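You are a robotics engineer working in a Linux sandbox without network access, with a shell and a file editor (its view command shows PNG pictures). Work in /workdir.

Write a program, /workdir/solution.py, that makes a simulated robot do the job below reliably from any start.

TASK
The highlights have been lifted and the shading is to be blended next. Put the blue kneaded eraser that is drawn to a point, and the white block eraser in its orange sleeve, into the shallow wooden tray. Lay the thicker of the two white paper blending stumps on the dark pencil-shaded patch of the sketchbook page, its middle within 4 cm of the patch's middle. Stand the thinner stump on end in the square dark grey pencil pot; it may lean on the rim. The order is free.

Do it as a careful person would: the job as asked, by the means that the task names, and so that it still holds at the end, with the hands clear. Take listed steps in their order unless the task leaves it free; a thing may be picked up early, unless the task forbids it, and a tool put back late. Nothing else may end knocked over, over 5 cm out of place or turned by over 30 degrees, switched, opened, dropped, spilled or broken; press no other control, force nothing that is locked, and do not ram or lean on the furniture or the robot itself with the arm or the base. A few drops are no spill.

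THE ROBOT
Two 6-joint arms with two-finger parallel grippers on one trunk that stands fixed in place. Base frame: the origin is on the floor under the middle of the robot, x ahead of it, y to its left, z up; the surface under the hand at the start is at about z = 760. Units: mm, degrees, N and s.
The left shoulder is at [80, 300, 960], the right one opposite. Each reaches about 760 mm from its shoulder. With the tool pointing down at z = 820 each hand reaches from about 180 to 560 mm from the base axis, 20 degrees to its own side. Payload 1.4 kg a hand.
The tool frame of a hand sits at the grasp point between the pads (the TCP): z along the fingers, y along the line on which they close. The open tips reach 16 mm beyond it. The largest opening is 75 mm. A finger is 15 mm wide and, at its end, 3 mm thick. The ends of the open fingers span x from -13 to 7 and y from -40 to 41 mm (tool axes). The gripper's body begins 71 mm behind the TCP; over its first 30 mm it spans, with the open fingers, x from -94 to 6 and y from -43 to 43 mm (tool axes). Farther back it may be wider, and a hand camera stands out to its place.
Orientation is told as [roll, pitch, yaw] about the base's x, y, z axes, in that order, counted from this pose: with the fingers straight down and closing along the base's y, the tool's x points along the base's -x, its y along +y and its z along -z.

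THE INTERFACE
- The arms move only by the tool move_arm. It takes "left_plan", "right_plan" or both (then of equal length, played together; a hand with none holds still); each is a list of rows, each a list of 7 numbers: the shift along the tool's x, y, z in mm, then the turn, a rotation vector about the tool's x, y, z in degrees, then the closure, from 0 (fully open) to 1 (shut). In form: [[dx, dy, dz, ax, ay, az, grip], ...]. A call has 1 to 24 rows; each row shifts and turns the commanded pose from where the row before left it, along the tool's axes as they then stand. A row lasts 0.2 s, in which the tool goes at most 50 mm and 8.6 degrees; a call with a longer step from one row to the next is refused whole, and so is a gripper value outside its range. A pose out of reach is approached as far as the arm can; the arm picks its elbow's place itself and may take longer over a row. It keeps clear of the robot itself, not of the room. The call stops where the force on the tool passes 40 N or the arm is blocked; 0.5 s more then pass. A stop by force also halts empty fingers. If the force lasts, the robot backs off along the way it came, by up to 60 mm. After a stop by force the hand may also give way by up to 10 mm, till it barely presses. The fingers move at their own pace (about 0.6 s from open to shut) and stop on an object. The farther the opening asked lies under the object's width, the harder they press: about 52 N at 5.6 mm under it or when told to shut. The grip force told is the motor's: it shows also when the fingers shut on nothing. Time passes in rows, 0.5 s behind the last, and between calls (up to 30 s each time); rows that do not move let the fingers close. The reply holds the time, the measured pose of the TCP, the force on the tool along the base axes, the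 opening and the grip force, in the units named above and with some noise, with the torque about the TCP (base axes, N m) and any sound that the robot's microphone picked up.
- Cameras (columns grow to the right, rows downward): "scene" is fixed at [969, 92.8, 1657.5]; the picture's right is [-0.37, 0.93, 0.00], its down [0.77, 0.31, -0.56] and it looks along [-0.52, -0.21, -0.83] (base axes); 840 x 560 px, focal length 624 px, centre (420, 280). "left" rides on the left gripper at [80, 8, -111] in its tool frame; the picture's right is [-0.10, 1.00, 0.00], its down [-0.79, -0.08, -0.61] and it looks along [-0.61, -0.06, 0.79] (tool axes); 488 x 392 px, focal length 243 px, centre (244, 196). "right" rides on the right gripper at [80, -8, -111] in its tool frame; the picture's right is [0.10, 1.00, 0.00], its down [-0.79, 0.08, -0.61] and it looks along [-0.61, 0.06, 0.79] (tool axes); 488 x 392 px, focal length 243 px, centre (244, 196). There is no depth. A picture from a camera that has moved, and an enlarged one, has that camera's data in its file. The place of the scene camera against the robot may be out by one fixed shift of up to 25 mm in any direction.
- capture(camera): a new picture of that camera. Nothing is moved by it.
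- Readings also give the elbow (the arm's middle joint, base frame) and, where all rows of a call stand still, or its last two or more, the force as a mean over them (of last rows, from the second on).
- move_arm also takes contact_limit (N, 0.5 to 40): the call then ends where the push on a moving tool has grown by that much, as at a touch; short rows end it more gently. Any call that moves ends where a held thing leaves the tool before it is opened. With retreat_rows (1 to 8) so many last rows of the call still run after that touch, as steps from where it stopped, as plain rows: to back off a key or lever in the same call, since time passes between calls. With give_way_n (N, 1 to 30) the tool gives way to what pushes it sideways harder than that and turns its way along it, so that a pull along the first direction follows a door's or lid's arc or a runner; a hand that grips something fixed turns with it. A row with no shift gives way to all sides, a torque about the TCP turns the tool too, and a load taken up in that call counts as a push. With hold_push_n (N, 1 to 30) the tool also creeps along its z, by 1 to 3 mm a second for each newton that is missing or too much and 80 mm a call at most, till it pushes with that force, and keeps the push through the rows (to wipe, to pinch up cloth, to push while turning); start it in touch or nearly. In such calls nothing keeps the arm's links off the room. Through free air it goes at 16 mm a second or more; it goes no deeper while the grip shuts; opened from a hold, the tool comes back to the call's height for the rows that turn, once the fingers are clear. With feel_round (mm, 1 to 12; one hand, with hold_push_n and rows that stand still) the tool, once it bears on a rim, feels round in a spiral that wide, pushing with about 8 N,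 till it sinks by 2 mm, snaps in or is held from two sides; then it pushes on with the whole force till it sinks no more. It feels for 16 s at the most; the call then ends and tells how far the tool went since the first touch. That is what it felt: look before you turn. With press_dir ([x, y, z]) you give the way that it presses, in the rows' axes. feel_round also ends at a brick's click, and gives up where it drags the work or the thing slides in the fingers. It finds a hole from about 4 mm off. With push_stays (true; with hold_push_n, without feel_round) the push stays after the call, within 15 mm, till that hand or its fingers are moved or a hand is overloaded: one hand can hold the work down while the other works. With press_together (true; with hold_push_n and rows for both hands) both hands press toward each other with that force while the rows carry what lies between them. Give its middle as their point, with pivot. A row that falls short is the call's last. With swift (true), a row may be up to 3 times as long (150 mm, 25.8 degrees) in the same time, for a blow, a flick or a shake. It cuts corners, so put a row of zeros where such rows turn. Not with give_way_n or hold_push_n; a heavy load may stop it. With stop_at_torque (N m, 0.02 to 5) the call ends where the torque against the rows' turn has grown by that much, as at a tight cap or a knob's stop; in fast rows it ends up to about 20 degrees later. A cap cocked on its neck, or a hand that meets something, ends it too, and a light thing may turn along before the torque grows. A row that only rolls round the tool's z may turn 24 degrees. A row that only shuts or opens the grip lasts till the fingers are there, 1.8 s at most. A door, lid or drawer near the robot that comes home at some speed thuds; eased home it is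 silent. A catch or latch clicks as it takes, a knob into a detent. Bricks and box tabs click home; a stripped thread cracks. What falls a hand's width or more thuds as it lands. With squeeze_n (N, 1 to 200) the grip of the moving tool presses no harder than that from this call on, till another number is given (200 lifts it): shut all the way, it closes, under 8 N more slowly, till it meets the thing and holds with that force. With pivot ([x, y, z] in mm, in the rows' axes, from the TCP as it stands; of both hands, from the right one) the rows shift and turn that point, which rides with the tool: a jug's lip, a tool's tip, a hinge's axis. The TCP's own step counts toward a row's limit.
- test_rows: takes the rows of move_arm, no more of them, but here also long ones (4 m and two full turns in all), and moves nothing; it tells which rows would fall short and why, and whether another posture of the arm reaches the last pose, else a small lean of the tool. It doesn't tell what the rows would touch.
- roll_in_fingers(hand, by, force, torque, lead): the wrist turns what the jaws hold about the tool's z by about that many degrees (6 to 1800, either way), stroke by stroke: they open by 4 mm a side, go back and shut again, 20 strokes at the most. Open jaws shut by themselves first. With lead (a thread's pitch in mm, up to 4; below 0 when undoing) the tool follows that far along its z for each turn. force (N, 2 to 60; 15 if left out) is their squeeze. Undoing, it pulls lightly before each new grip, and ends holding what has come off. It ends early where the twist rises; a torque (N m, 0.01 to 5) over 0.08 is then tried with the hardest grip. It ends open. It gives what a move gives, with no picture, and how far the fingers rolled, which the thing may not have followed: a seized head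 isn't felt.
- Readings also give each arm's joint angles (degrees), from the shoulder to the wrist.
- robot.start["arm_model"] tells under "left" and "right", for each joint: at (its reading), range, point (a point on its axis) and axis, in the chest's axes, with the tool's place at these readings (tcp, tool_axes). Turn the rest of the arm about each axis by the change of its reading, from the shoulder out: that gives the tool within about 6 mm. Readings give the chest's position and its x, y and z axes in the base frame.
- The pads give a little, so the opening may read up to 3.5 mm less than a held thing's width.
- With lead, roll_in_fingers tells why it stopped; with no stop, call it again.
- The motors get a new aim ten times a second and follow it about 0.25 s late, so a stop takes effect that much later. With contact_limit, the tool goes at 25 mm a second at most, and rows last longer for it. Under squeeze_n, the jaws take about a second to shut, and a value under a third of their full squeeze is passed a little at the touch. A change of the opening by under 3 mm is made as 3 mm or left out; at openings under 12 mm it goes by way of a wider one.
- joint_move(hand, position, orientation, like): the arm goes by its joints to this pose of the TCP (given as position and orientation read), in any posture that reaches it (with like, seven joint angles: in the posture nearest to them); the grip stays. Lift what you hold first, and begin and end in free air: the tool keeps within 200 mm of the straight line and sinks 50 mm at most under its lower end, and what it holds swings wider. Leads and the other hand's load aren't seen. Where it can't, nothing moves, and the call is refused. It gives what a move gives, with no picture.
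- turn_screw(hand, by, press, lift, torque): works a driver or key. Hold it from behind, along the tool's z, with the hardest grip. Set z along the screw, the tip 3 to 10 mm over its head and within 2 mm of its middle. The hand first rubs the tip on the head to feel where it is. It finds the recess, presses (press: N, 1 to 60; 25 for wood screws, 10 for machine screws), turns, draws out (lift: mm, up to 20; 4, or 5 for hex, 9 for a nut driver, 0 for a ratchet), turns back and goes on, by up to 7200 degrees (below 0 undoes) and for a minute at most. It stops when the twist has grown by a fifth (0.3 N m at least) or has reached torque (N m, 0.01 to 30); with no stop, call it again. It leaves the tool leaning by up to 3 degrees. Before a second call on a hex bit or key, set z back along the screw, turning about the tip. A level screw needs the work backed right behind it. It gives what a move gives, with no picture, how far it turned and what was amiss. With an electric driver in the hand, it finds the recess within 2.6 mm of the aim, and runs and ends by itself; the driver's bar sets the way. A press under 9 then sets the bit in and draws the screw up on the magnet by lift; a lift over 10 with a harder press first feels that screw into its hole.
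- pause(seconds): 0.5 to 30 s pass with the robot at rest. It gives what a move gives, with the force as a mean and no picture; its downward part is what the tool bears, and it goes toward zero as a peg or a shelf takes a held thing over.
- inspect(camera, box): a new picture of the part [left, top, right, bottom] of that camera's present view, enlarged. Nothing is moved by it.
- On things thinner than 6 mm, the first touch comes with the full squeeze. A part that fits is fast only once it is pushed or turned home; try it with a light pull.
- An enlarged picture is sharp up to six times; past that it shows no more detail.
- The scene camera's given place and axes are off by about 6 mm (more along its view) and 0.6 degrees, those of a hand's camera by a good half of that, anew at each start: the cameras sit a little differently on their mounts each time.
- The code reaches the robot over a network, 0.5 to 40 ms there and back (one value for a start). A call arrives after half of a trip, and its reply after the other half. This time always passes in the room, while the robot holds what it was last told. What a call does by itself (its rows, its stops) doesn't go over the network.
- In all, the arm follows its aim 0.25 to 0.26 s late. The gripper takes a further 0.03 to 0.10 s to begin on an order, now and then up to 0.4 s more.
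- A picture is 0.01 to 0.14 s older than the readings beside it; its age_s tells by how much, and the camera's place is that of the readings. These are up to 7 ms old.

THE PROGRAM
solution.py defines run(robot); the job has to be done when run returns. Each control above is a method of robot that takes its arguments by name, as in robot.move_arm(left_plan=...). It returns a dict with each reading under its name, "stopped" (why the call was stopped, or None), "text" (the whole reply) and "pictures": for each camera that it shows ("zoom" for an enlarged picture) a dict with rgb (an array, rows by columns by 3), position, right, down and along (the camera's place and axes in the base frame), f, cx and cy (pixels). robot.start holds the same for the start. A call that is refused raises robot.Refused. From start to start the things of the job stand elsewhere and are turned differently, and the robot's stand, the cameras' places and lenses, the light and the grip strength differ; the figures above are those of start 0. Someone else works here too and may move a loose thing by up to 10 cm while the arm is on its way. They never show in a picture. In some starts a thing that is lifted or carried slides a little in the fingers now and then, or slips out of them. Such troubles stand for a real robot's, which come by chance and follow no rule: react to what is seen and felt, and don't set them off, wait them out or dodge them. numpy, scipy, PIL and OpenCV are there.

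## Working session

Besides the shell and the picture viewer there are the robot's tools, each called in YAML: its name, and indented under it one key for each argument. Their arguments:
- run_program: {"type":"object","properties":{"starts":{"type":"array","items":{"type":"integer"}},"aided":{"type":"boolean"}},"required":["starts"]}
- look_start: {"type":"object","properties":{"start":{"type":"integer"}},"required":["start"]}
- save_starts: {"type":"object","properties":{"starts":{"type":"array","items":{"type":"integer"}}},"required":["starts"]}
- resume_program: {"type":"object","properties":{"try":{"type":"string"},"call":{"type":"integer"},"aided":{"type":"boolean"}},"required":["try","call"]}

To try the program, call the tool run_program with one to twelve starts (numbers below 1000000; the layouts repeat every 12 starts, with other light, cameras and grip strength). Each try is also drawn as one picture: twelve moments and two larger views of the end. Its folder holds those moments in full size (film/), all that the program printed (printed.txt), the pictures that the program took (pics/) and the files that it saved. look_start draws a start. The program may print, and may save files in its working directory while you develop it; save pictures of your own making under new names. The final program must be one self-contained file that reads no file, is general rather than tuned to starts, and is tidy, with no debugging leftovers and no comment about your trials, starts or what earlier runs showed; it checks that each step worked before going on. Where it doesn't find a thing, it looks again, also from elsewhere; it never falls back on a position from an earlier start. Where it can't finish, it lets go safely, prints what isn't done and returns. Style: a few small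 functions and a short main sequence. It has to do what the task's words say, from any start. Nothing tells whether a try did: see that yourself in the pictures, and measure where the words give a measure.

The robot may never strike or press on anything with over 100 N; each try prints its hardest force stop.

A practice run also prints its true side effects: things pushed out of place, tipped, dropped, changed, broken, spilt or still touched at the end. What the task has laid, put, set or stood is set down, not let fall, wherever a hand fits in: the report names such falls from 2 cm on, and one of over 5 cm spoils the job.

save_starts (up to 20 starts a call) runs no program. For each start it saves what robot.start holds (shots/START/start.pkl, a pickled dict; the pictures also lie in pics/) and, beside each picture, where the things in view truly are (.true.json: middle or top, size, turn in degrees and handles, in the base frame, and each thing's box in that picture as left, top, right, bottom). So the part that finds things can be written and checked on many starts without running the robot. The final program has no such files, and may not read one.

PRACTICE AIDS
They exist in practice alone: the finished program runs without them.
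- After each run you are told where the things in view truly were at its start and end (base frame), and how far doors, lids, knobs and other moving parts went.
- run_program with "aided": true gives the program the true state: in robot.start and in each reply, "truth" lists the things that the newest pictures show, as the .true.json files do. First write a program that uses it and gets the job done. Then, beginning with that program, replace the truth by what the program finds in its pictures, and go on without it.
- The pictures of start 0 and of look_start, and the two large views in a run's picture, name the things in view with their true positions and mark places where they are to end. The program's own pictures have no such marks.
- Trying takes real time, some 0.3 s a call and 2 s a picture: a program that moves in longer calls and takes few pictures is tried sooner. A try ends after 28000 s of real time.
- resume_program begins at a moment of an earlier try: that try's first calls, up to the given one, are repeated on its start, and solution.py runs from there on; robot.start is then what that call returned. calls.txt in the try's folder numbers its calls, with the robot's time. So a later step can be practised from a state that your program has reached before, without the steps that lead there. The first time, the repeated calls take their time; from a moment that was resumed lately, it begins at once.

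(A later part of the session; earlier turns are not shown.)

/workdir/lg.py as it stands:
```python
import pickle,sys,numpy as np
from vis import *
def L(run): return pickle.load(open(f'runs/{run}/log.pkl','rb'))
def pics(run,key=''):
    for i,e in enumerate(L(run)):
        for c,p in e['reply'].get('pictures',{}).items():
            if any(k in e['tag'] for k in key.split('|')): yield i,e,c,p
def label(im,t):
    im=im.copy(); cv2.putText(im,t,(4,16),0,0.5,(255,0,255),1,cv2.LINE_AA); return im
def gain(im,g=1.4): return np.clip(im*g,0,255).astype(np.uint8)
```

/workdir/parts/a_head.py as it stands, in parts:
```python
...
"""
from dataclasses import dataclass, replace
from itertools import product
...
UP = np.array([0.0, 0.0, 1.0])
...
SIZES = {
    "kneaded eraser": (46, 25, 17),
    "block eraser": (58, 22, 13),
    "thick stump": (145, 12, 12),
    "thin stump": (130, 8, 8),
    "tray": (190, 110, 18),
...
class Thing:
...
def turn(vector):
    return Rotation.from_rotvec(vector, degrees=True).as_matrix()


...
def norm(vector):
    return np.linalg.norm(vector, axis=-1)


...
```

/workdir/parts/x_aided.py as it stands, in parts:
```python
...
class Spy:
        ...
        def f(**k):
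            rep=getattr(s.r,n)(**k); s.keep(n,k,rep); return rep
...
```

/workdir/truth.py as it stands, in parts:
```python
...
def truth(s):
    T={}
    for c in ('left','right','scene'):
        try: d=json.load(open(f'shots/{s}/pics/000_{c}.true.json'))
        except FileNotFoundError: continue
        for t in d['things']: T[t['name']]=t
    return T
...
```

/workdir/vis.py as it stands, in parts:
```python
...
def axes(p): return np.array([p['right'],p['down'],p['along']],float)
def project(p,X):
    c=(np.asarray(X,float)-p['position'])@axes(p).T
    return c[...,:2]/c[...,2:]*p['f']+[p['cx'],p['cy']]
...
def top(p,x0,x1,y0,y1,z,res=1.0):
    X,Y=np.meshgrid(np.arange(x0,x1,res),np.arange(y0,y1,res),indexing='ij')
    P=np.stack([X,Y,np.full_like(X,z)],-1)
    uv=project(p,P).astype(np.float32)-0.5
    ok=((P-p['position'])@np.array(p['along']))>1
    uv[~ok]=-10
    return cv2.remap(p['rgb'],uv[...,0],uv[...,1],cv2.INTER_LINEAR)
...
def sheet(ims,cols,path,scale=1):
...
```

```bash
cd /workdir
cat > data.py <<'E'
from lg import *
import glob
def stitched(run):
    T=list(pics(run,'tile')); P=[t[3] for t in T]
    p=dict(P[0]); p['rgb']=np.vstack([np.hstack([P[0]['rgb'],P[1]['rgb']]),np.hstack([P[2]['rgb'],P[3]['rgb']])])
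    return p,T[-1][1]['truth']
E
python -c "
from data import *
for i,e,c,p in pics('009_start120','survey|tile'): print(c,p['rgb'].shape,p['f'],p['cx'],p['cy'],p['position'],p['along'])
ims=[]
for s in range(120,132):
    p,T=stitched(f'009_start{s}')
    ims.append(label(gain(top(p,150,850,-480,380,765,1.6),1.5),f'{s} f{p[\"f\"]:.0f} {np.round(p[\"position\"])}'))
sheet(ims,3,'v/a.png')
"
```

```text
scene (560, 840, 3) 769.3 420.0 280.0 [1353.8  432.2 1599.8] [-0.7236 -0.3572 -0.5906]
zoom (560, 840, 3) 1538.6 840.0 560.0 [1353.8  432.2 1599.8] [-0.7236 -0.3572 -0.5906]
zoom (560, 840, 3) 1538.6 0.0 560.0 [1353.8  432.2 1599.8] [-0.7236 -0.3572 -0.5906]
zoom (560, 840, 3) 1538.6 840.0 0.0 [1353.8  432.2 1599.8] [-0.7236 -0.3572 -0.5906]
zoom (560, 840, 3) 1538.6 0.0 0.0 [1353.8  432.2 1599.8] [-0.7236 -0.3572 -0.5906]
```

View /workdir/v/a.png

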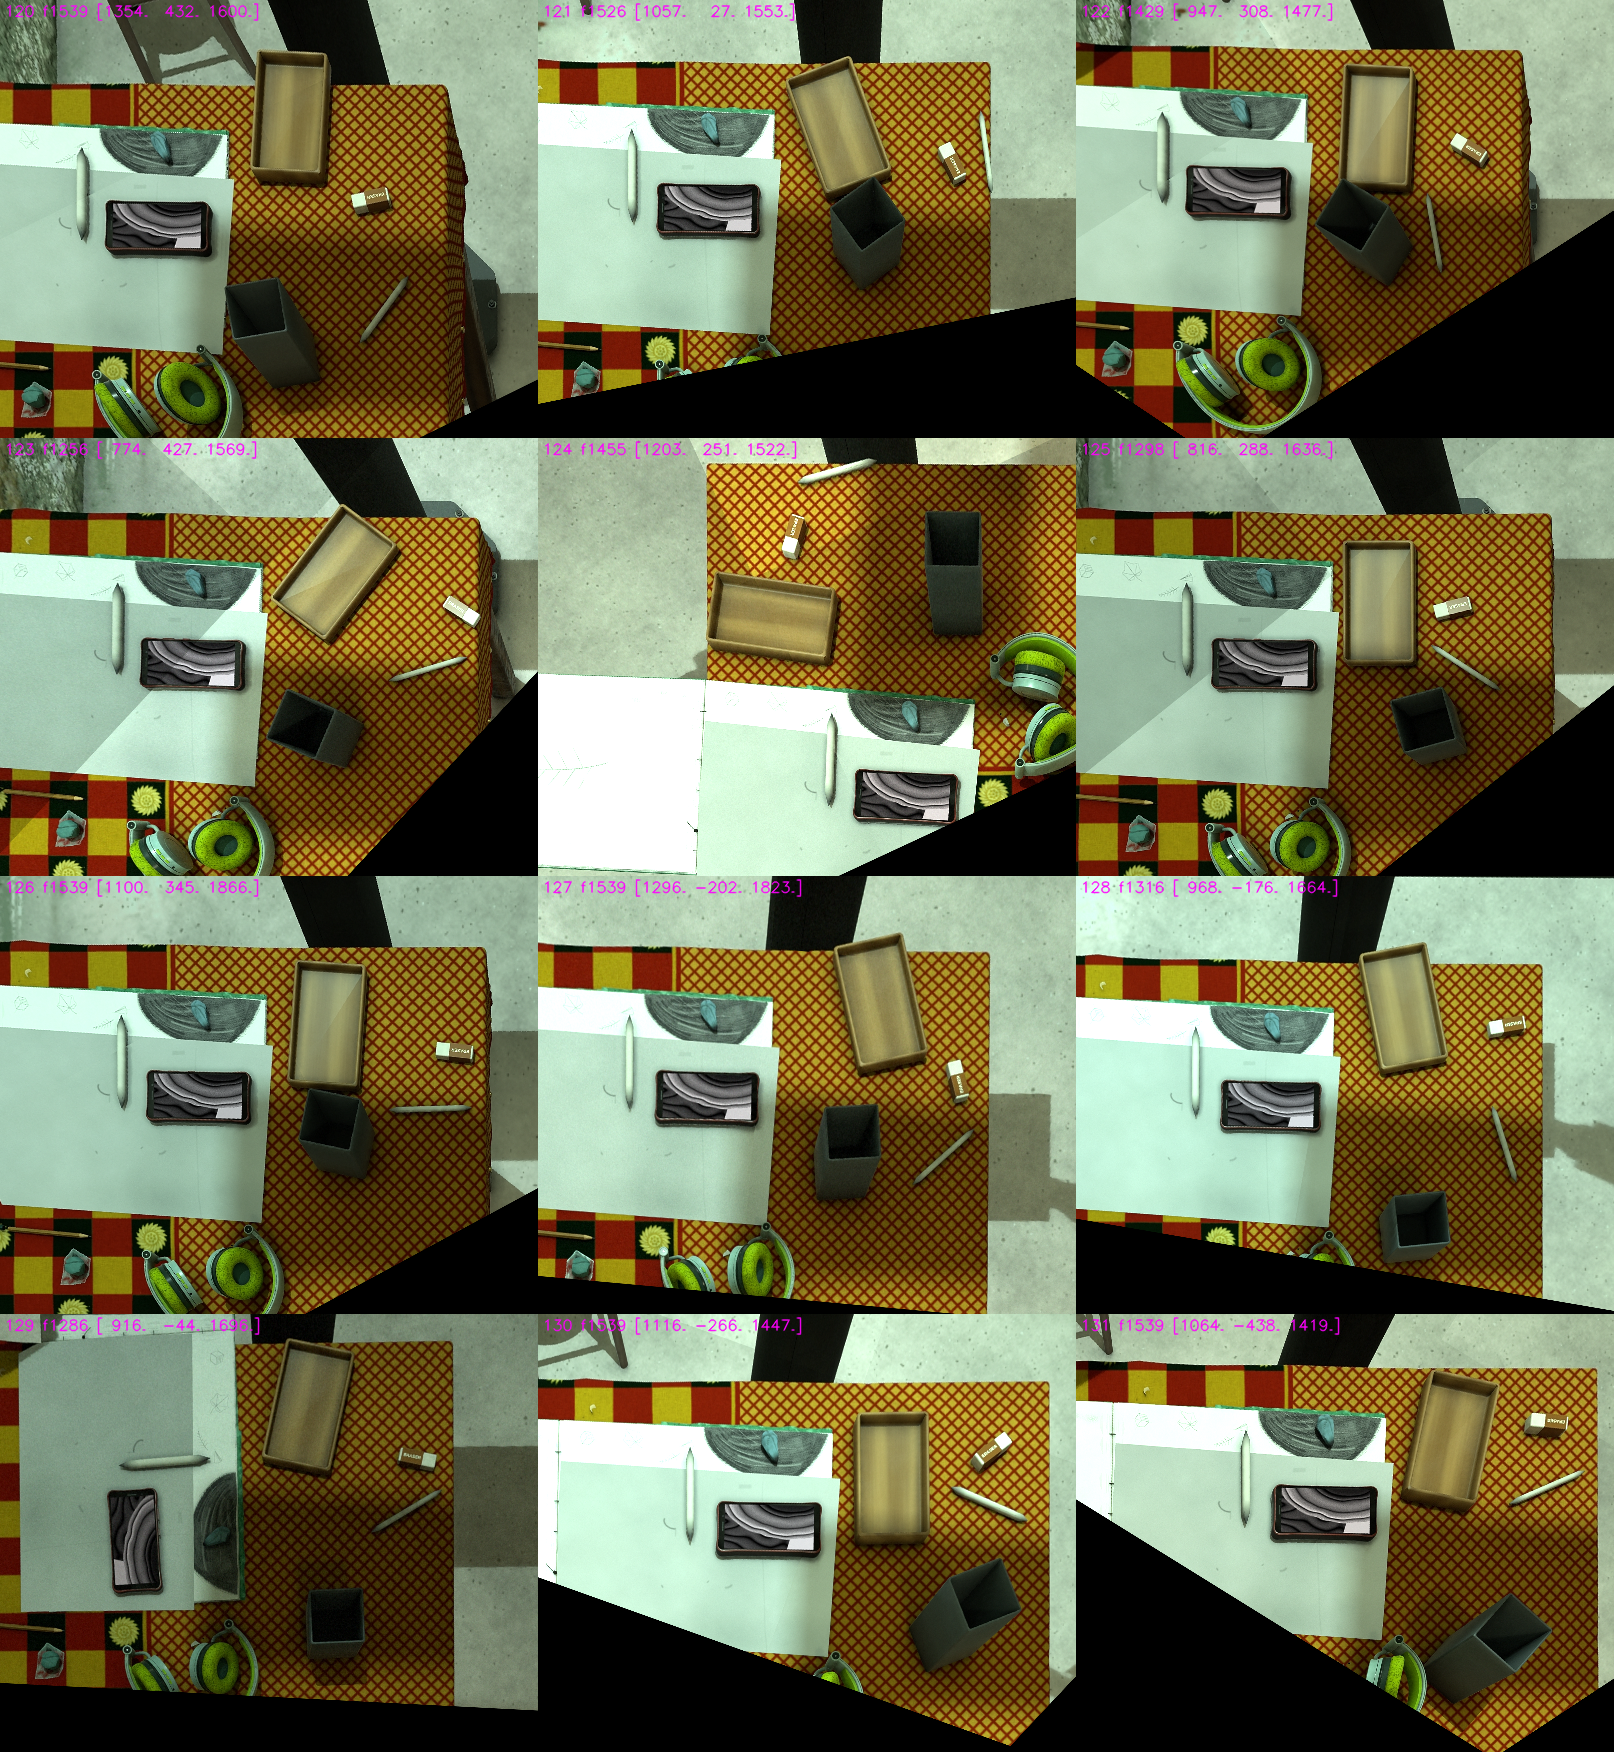

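```bash
cd /workdir && cat > t_col.py <<'E'
from data import *
def white(rgb):
    x=cv2.blur(rgb,(5,5)).reshape(-1,3).astype(float)[::7]
    m=x.min(1); ok=(m>0.6*x.max(1))&(x.max(1)<250)
    x=x[ok]; m=m[ok]
    return np.median(x[m>np.percentile(m,85)],0)
if __name__=='__main__':
  ims=[]
  for s in (123,129,127,124):
    p,T=stitched(f'009_start{s}')
    w=white(p['rgb']); 
    t=top(p,200,800,-400,330,765,1.4).astype(np.float32)
    t=cv2.GaussianBlur(t,(0,0),1)/w+0.02
    u=np.log(t[...,0]/t[...,1]); v=np.log(t[...,2]/t[...,1])
    ims+=[label(np.clip(t*220,0,255).astype(np.uint8),str(w)),np.clip(128+u*300,0,255),np.clip(200+v*600,0,255)]
  sheet(ims,3,'v/a.png')
  for s in range(120,132): print(s,white(stitched(f'009_start{s}')[0]['rgb']))
E
python t_col.py
```

```text
120 [117. 139. 124.]
121 [137. 160. 142.]
122 [146. 171. 150.]
123 [138. 165. 149.]
124 [188. 220. 193.]
125 [127. 151. 133.]
126 [138. 169. 151.]
127 [161. 192. 170.]
128 [167. 207. 187.]
129 [ 84. 102.  88.]
130 [141. 169. 151.]
131 [131. 153. 133.]
```

View /workdir/v/a.png

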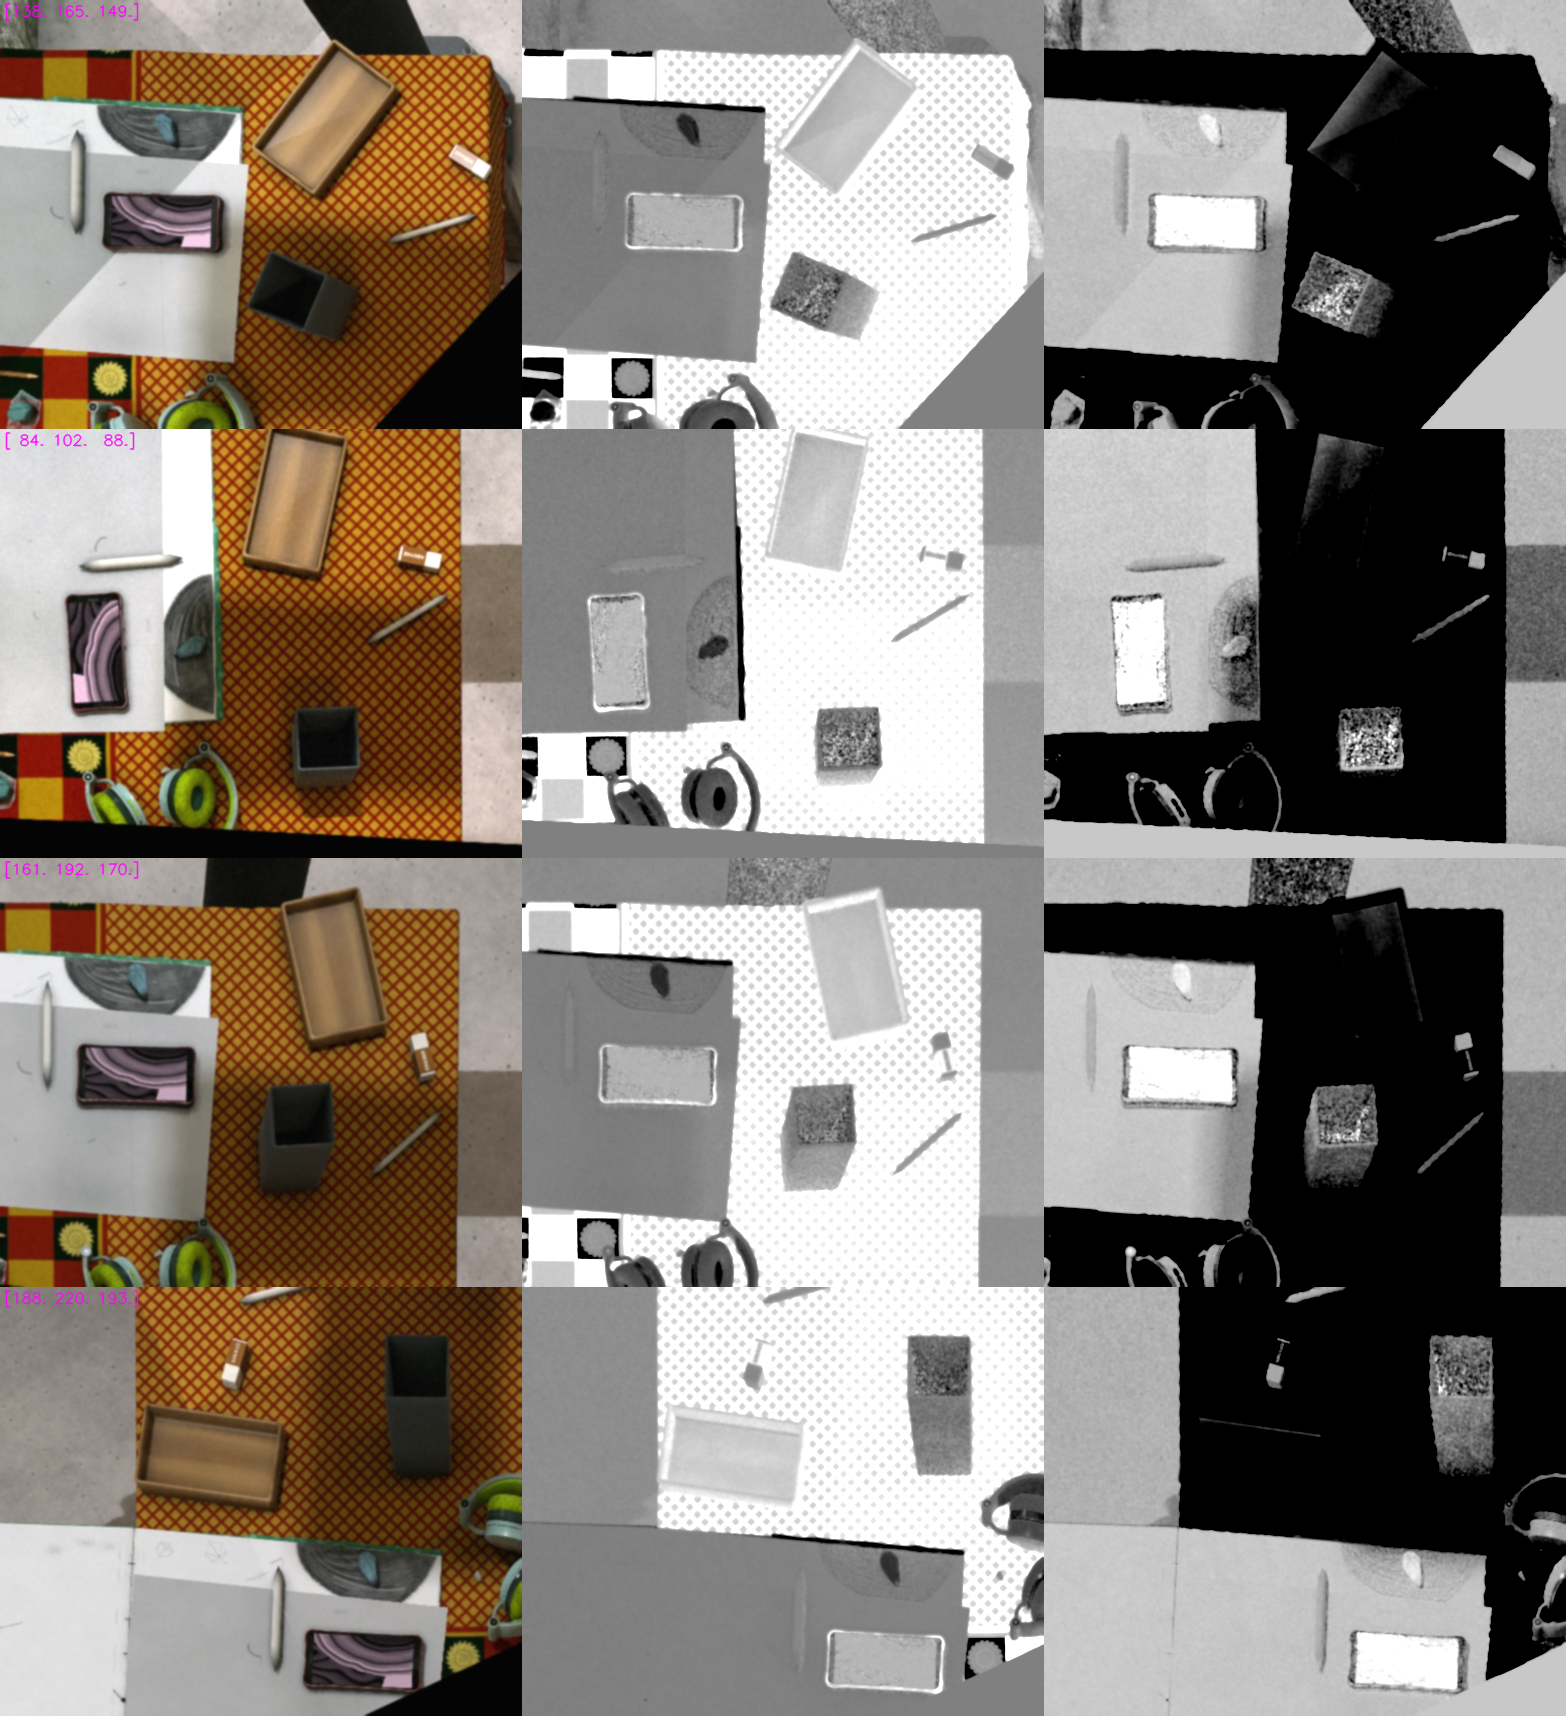

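```bash
cd /workdir && cat > t_col2.py <<'E'
from data import *
from t_col import white
import sys
ims=[]
for r in sys.argv[2:]:
  for i,e,c,p in pics(r,sys.argv[1]):
    ims.append(label(gain(p['rgb'],1.2),r[-2:]+e['tag']+str(white(p['rgb']))))
sheet(ims,4,'v/a.png',0.85)
E
python t_col2.py 'hover|near24' 008_start4 008_start1
```

```text
(no output)
```

View /workdir/v/a.png

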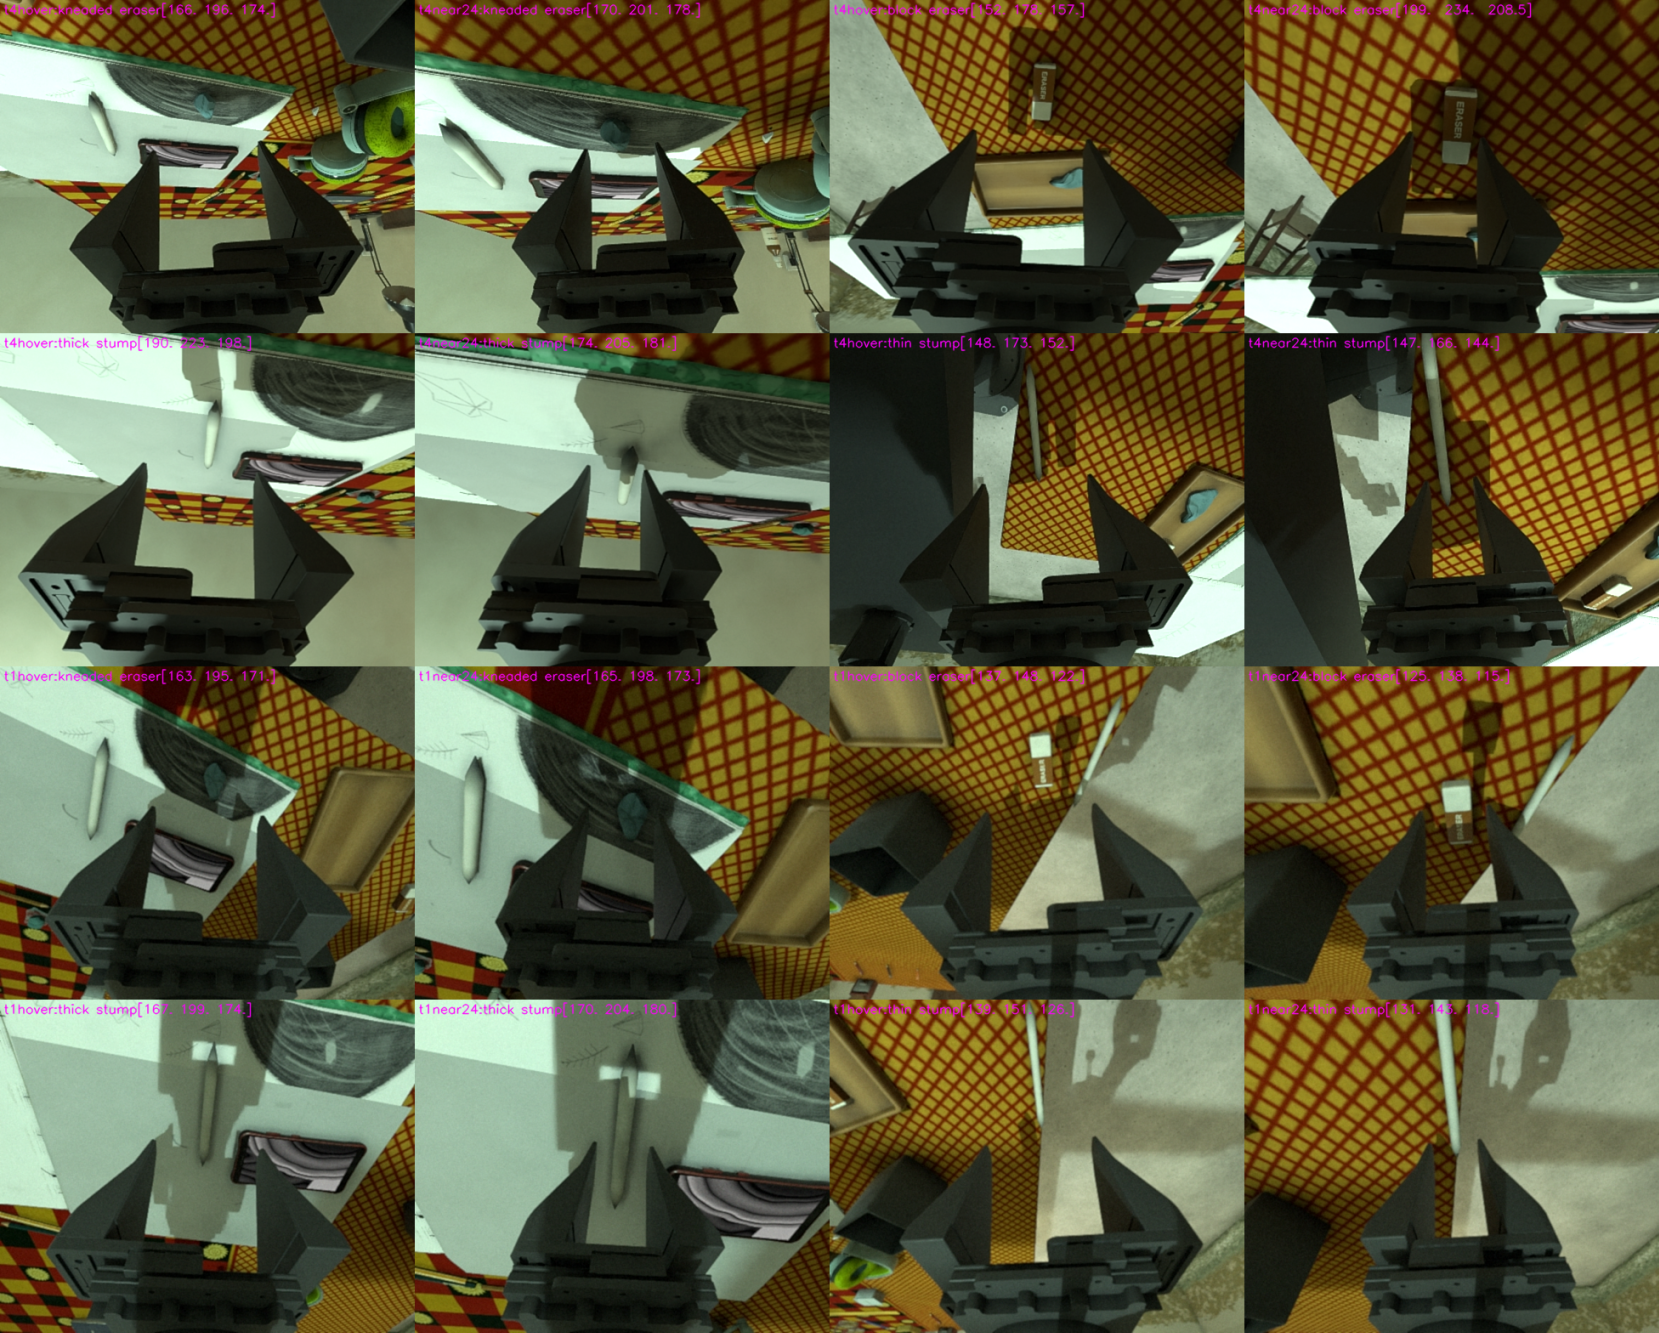

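```bash
cd /workdir && cat > t_col3.py <<'E'
from data import *
from t_col import white
import sys
def local(p,c,yaw,L,W,res=0.6):
    a=np.array([np.cos(np.radians(yaw)),np.sin(np.radians(yaw)),0]); b=np.array([-a[1],a[0],0])
    A,B=np.meshgrid(np.arange(-L,L,res),np.arange(-W,W,res),indexing='ij')
    P=np.array(c)+A[...,None]*a+B[...,None]*b
    uv=project(p,P).astype(np.float32)-0.5
    return cv2.remap(p['rgb'],uv[...,0],uv[...,1],cv2.INTER_LINEAR)
if __name__=='__main__':
  name=sys.argv[1]; rows=[[],[],[]]
  for r in sorted(glob.glob('runs/00[58]*')):
    r=r[5:]
    w=white(next(pics(r,'hover:kneaded'))[3]['rgb'])
    for i,e,c,p in list(pics(r,f'hover:{name}|near24:{name}|near20:{name}'))[:2]:
        T=e['truth'][name]
        t=local(p,T['centre'],T['yaw'],100,27).astype(np.float32)
        t=cv2.GaussianBlur(t,(0,0),1)/w+0.02
        v=np.log(t[...,2]/np.sqrt(t[...,0]*t[...,1]))
        rows[0].append(np.clip(t*220,0,255)); rows[1].append(np.clip(230+v*500,0,255)); rows[2].append(np.clip(250+np.log(t[...,2])*90,0,255))
  sheet(sum(rows,[]),len(rows[0]),'v/a.png')
E
python t_col3.py 'thick stump'; cp v/a.png v/b.png;  python t_col3.py 'thin stump'
```

```text
(no output)
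```

View /workdir/v/b.png

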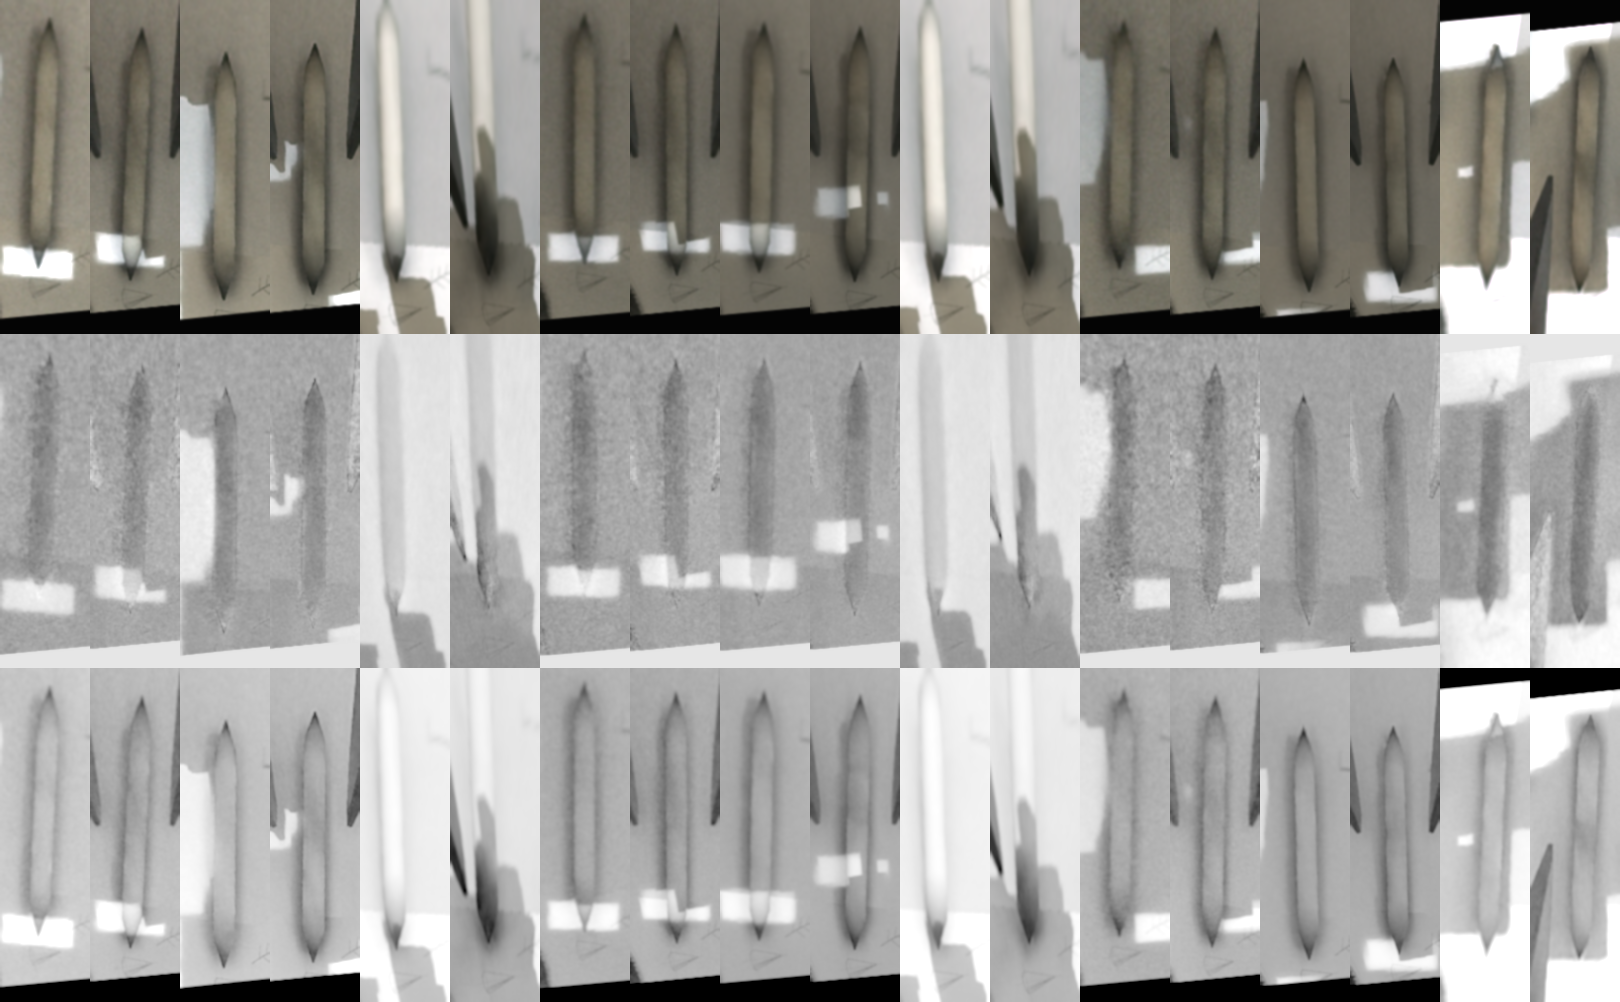

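View /workdir/v/a.png

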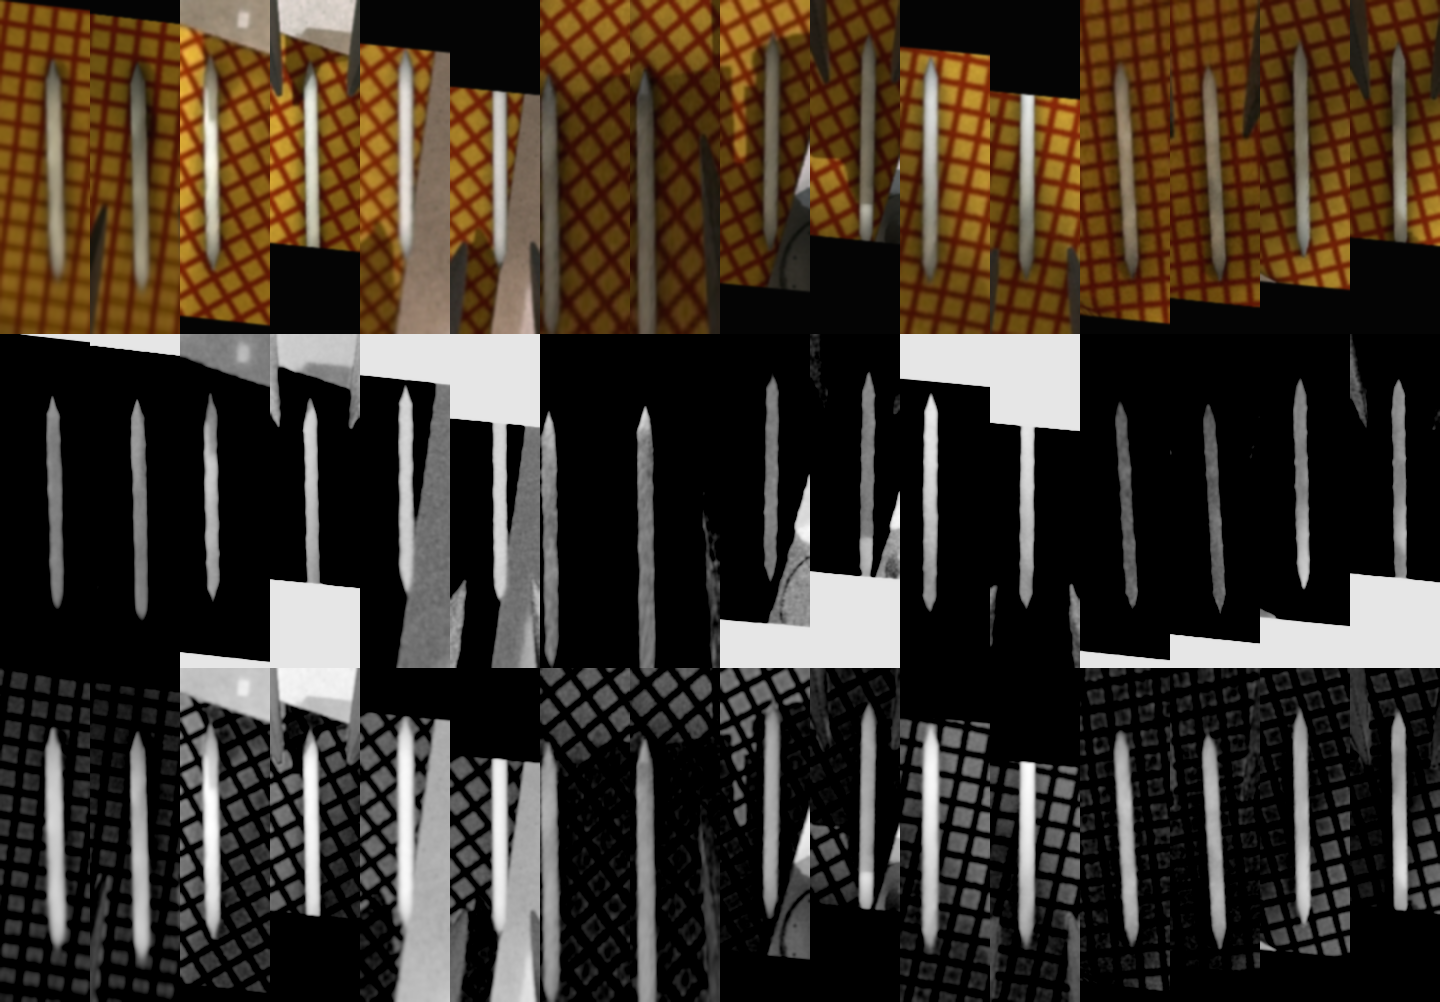

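```bash
cd /workdir
cat > parts/b_sight.py <<'E'
# ---------------------------------------------------------------- finding things in pictures

Colour = namedtuple("Colour", "light red blue")  # logarithms of blue, red / green and blue / red


class View:
    """A picture whose colours can be read at points of the room."""

    def __init__(self, picture, white):
        self.origin = np.array(picture["position"])
        right, down, along = (np.array(picture[key]) for key in ("right", "down", "along"))
        self.lens = np.column_stack([picture["f"] * right + picture["cx"] * along,
                                     picture["f"] * down + picture["cy"] * along, along]).astype("f4")
        red, green, blue = cv2.split(np.log((cv2.GaussianBlur(picture["rgb"].astype("f4"), (0, 0), 1) + 4) / white))
        self.layers = np.array([blue, red - green, blue - red], "f4")
        self.layers[:, [0, -1], :] = self.layers[:, :, [0, -1]] = np.nan

    def pixels(self, points):
        rays = (points - self.origin).astype("f4") @ self.lens
        return (rays[..., :2] / np.maximum(rays[..., 2:], 1)).astype("i4")

    def hide(self, points):
        """Blank out what lies behind a convex body."""
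        mask = cv2.fillConvexPoly(np.zeros(self.layers.shape[1:], "u1"), cv2.convexHull(self.pixels(points)), 1)
        self.layers[:, cv2.dilate(mask, np.ones((9, 9))) > 0] = np.nan

    def colours(self, points):
        _, rows, columns = self.layers.shape
        column, row = np.moveaxis(self.pixels(points), -1, 0)
        index = row.clip(0, rows - 1) * columns + column.clip(0, columns - 1)
        return Colour(*self.layers.reshape(3, -1).take(index, 1))


def within(value, low, high, soft):
    return np.clip(np.minimum(value - low, high - value) / soft + 0.5, 0, 1)


def grey(colour):
    return within(colour.red, -0.17, 0.27, 0.1) * within(colour.blue, -0.65, 0.3, 0.2)


def teal(colour):
    return within(colour.red, -0.7, -0.17, 0.1) * within(colour.blue, 0.2, 1, 0.1) * within(
        colour.red + colour.blue, -0.12, 1, 0.1)


def wood(colour):
    return within(colour.red, 0.13, 0.55, 0.1) * within(colour.blue, -1.2, -0.35, 0.2)


def share(evidence):
    """The mean of evidence from 0 to 1; what is out of sight neither speaks for nor much against."""
    return np.where(np.isnan(evidence), 0.7, evidence).mean(-1)


def step(inner, outer, size):
    """Evidence that one place is lighter than another."""
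    return np.tanh(np.maximum(inner.light - outer.light, 0) / size)


def oval(length, width, count=16):
    angles = np.linspace(0, 2 * np.pi, count, endpoint=False)
    return length / 2 * np.cos(angles), width / 2 * np.sin(angles)


def frame(length, width, count=24):
    along, across = oval(2, 2, count)
    reach = np.maximum(abs(along), abs(across))
    return length / 2 * along / reach, width / 2 * across / reach


def stump_likeness(probe, length, width, height):
    """A pale ridge that differs from what lies on either side, and ends at its tips."""
    def ridge(along):
        core = probe(along, 0, height / 2)
        for side in (-1, 1):
            rim, beside = (probe(along, side * (width / 2 + out), height / 2) for out in (0.7, 3))
            yield grey(core) * (0.6 * step(core, rim, 0.15) + 0.4 * np.tanh(abs(core.blue - beside.blue) / 0.07))

    left, right = ridge(np.linspace(-1, 1, 11) * (length / 2 - 1.2 * width))
    beyond = np.minimum(*ridge(np.array([-10, -5, 0, 0, 5, 10]) + np.repeat([-0.5, 0.5], 3) * length))
    return share(left) * share(right) * (0.5 + 0.5 * share(1 - beyond))


def kneaded_likeness(probe, length, width, height):
    """A teal oval, nearly twice as long as wide."""
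    inside = teal(probe(*oval(length - 10, width - 10), height / 2))
    outside = teal(probe(*oval(length + 8, width + 8), height / 2))
    return (share(inside) * share(1 - outside)) ** 2


def block_likeness(probe, length, width, height):
    """A white end and a redder sleeve, set off from what lies round them."""
    along, across = frame(11, width - 7, 8)
    end = probe(along + 19.5, across, height)
    along, across = np.tile(np.linspace(-23, 5, 4), 2), np.repeat([-8, 8], 4)
    sleeve = probe(along, across, height)
    butt = probe(-27.5, np.array([-6, 0, 6]), height)
    round_end = probe(np.array([14, 24, 34, 34, 34, 24, 14, 34]), np.array([-16, -16, -8, 0, 8, 16, 16, 0]), height)
    return (share(grey(end) * step(end, round_end, 0.4)) * share(np.tanh(np.maximum(sleeve.red - end.red, 0) / 0.12))
            * (0.6 + 0.4 * share(grey(butt))))


def tray_likeness(probe, length, width, height):
    inside = wood(probe(*frame(length - 12, width - 12, 40), height))
    floor = wood(probe(*frame(length / 2, width / 2, 12), 4))
    outside = wood(probe(*frame(length + 16, width + 16, 40), height))
    return share(inside) * share(floor) * share(1 - outside)


def pot_likeness(probe, length, width, height):
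    """A grey box with a darker hollow, among things of other colours."""
    rim, hollow = probe(*frame(length - 4, width - 4), height), probe(*frame(length - 22, width - 22), height)
    base = probe(*frame(length - 10, width - 10), 4)
    outside = [share(1 - grey(probe(*frame(length + 14, width + 14), level))) for level in (0, height)]
    return (share(grey(rim)) * share(grey(base)) * share(grey(hollow)) * (0.5 + 0.5 * share(step(rim, hollow, 0.2)))
            * np.minimum(1, np.sqrt(sum(outside))))


def patch_likeness(probe, length, width, height):
    """A dark half oval on the light page; its straight side is on the left."""
    angles = np.radians(np.linspace(10, 170, 20))
    inside, outside = (probe((length / 2 + out) * np.cos(angles), width / 2 - (width + out) * np.sin(angles), height)
                       for out in (-9, 7))
    straight = probe(np.linspace(-0.4, 0.4, 9) * length, width / 2 - 6, height)
    return share(grey(inside) * grey(outside) * step(outside, inside, 0.4)) * share(grey(straight))


# How each thing looks, the colour of its middle, and the step of the search for it.
LOOKS = {
    "kneaded eraser": (kneaded_likeness, teal, 3),
    "block eraser": (block_likeness, None, 4),
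    "thick stump": (stump_likeness, grey, 3.5),
    "thin stump": (stump_likeness, grey, 2.5),
    "tray": (tray_likeness, None, 10),
    "pot": (pot_likeness, grey, 6),
    "patch": (patch_likeness, None, 9),
}


def likeness(view, name, middles, axes):
    """How well the picture shows the thing at each of the places (middles of its underside)."""
    def probe(along, across, up):
        return view.colours(middles[:, None] + np.column_stack(np.broadcast_arrays(along, across, up)) @ axes.T)

    return LOOKS[name][0](probe, *SIZES[name])


def square(middle, reach, spacing):
    offsets = np.arange(-int(reach / spacing), int(reach / spacing) + 1) * spacing
    return middle + np.array(list(product(offsets, offsets, [0])))


def best_fits(view, name, middles, yaws):
    scores = np.array([likeness(view, name, middles, turn(UP * yaw)) for yaw in yaws])
    return scores.max(0), yaws[scores.argmax(0)]


def find(view, name, middle, reach, count=1):
    """The places near a point on a level surface that look most like the thing, the best first."""
    _, colour, spacing = LOOKS[name]
    length, width, height = SIZES[name]
    turn_step = min(15, 130 * spacing / length * 1.6)
    middles = square(middle, reach, spacing)
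    seen = view.colours(middles + UP * height / 2)
    middles = middles[colour(seen) > 0.3 if colour else np.isfinite(seen.light)]
    if not len(middles):
        return []
    span = 360 if name in ("block eraser", "patch") else 90 if name == "pot" else 180
    scores, yaws = best_fits(view, name, middles, np.arange(0, span, turn_step))
    found = []
    for _ in range(count + 2):
        best = scores.argmax()
        near = square(middles[best], max(8, 1.5 * spacing), spacing / 4)
        fine, fine_yaws = best_fits(view, name, near, yaws[best] + np.linspace(-1, 1, 9) * turn_step)
        top = fine >= 0.97 * fine.max()
        found.append(Thing(name, near[top, :2].mean(0), fine_yaws[top].mean(), fine.max()))
        scores[(abs(found[-1].local(middles)) < [length / 2, width / 2 + 8]).all(-1)] = 0
    return sorted(found, key=lambda thing: -thing.score)[:count]


E
sed -i 's/^from dataclasses import dataclass, replace/from collections import namedtuple\nfrom dataclasses import dataclass, replace/' parts/a_head.py
cat > prog.py <<'E'
for _f in ('a_head','b_sight','c_arm','d_plan'): exec(open(f'/workdir/parts/{_f}.py').read())
E
cat > t_scene.py <<'E'
from data import *
from t_col import white
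from prog import *
import time
names=sys.argv[1].split(',') if len(sys.argv)>1 and sys.argv[1]!='all' else list(SIZES)
runs=sys.argv[2:] or [f'009_start{s}' for s in range(120,132)]
for r in runs:
    p,T=stitched(r); w=white(p['rgb']); v=View(p,w.astype('f4'))
    o=r[-3:]
    for n in names:
        n=[k for k in SIZES if k.startswith(n)][0]
        t0=time.time()
        F=find(v,n,np.array([500,-20,765 if n in('thick stump','kneaded eraser') else 760.]),420,3)
        tr=T['kneaded eraser' if n=='patch' else n]; c=np.array(tr['centre'][:2])
        good=[f for f in F if norm(f.xy-c)<45]; bad=[f for f in F if norm(f.xy-c)>=45]
        o+=f' |{n[:5]} '
        if good:
            g=good[0]; per=90 if n=='pot' else 180
            ty=tr.get('yaw') if n not in('patch','kneaded eraser') else T['book']['yaw']+(90 if n=='patch' else -161)
            o+=f'{g.score:.2f} {(g.xy-c).round().astype(int)} {(g.yaw-ty+per/2)%per-per/2:.0f}'
        else: o+='MISS'
        if bad: o+=f' ({bad[0].score:.2f}@{bad[0].xy.round().astype(int)})'
        o+=f' {time.time()-t0:.1f}s'
    print(o,flush=True)
E
python t_scene.py kne,block,tray; python t_scene.py pot,patch;
```

```text
120 |knead 1.00 [  6 -22] 8 (0.48@[ 786 -422]) 0.1s |block 0.99 [  6 -17] -0 (0.71@[ 826 -220]) 1.5s |tray 0.90 [  5 -21] 0 (0.44@[90 42]) 0.6s
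121 |knead 1.00 [-25  -8] 0 (0.49@[ 753 -398]) 0.1s |block 1.00 [-27  -5] -0 (0.70@[440  36]) 1.2s |tray 0.95 [-28  -7] -0 (0.30@[ 68 -10]) 0.5s
122 |knead 1.00 [ -2 -16] 12 (0.58@[ 719 -412]) 0.1s |block 0.99 [ -1 -17] -0 (0.77@[447 -11]) 1.2s |tray 0.77 [ -2 -18] -2 (0.49@[  87 -151]) 0.5s
123 |knead 1.00 [ -1 -16] 9 (0.56@[ 774 -366]) 0.1s |block 0.85 [  2 -16] 1 (0.71@[ 715 -102]) 1.3s |tray 0.92 [ -2 -18] -1 (0.26@[555 374]) 0.5s
124 |knead 1.00 [-14  14] 2 0.1s |block 0.98 [-18  15] -1 (0.74@[702 306]) 1.4s |tray 0.92 [-14  10] 0 (0.25@[ 395 -131]) 0.5s
125 |knead 1.00 [ -2 -27] 6 (0.56@[ 781 -376]) 0.1s |block 0.89 [ -2 -20] -4 (0.89@[430  83]) 1.3s |tray 0.57 [  2 -18] 1 (0.20@[612 322]) 0.5s
126 |knead 1.00 [-10 -11] 4 (0.48@[ 772 -355]) 0.1s |block 0.99 [-9 -4] 0 (0.80@[482  23]) 1.3s |tray 0.62 [-14  -2] -1 (0.23@[79 11]) 0.5s
127 |knead 1.00 [ -7 -12] -4 (0.48@[ 773 -408]) 0.1s |block 1.00 [-2 -6] 1 (0.66@[269  40]) 1.3s |tray 0.92 [ -9 -10] 1 (0.38@[75  5]) 0.5s
128 |knead 1.00 [ 10 -21] -2 0.1s |block 1.00 [ 11 -28] -1 (0.73@[768  64]) 1.2s |tray 1.00 [ 11 -27] -0 (0.29@[854 403]) 0.5s
129 |knead 0.32 [-28  -5] 8 (0.47@[ 702 -395]) 0.1s |block 1.00 [-31  -3] -0 (0.97@[379 221]) 1.1s |tray 0.97 [-35  -5] -0 (0.30@[ 742 -438]) 0.4s
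130 |knead 1.00 [-17 -15] -7 0.1s |block 1.00 [-19  -7] 0 (0.81@[426 206]) 1.1s |tray 0.90 [-17 -13] 0 (0.33@[65  2]) 0.4s
131 |knead 1.00 [ 8 10] -8 0.1s |block 0.99 [ 8 13] -0 (0.72@[725 195]) 1.0s |tray 0.95 [7 9] -1 (0.57@[ 90 224]) 0.4s
120 |pot 0.70 [  6 -26] -1 (0.61@[733 338]) 0.4s |patch MISS (0.84@[ 198 -240]) 0.6s
121 |pot 0.95 [-25  -6] -1 (0.60@[310 -20]) 0.4s |patch 0.79 [-18  -8] -1 (0.77@[  89 -408]) 0.5s
122 |pot 0.88 [ -4 -16] 1 (0.55@[ 506 -154]) 0.4s |patch 0.77 [  4 -21] -3 (0.85@[ 82 395]) 0.5s
123 |pot 0.85 [ -1 -19] -0 (0.52@[517 367]) 0.4s |patch 0.82 [  5 -18] -1 (0.89@[ 94 372]) 0.6s
124 |pot 0.91 [-17  17] 1 (0.52@[690 180]) 0.5s |patch 0.85 [-8 17] -3 (0.83@[132  54]) 0.7s
125 |pot 0.98 [ -1 -21] 0 (0.56@[527 326]) 0.4s |patch 0.84 [  6 -25] -1 (0.85@[ 94 374]) 0.6s
126 |pot 0.84 [-8 -8] 1 (0.56@[616 348]) 0.4s |patch 0.83 [ -3 -10] 0 (0.80@[  86 -443]) 0.6s
127 |pot 0.97 [-2 -8] -0 (0.64@[ 586 -150]) 0.4s |patch 0.77 [-1 -8] -2 (0.76@[ 86 403]) 0.6s
128 |pot 0.78 [  2 -26] -2 (0.46@[ 575 -120]) 0.5s |patch 0.84 [ 15 -24] -1 (0.96@[  93 -437]) 0.6s
129 |pot 0.72 [-28  -4] 2 (0.62@[ 576 -244]) 0.4s |patch 0.91 [-24 -12] -0 (0.81@[  74 -429]) 0.6s
130 |pot 0.95 [-13 -10] 2 (0.49@[569 -81]) 0.4s |patch 0.72 [-10 -16] -1 (0.80@[130 -59]) 0.5s
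131 |pot 0.87 [11 16] 1 (0.49@[617 -88]) 0.4s |patch MISS (0.76@[  83 -410]) 0.5s
```

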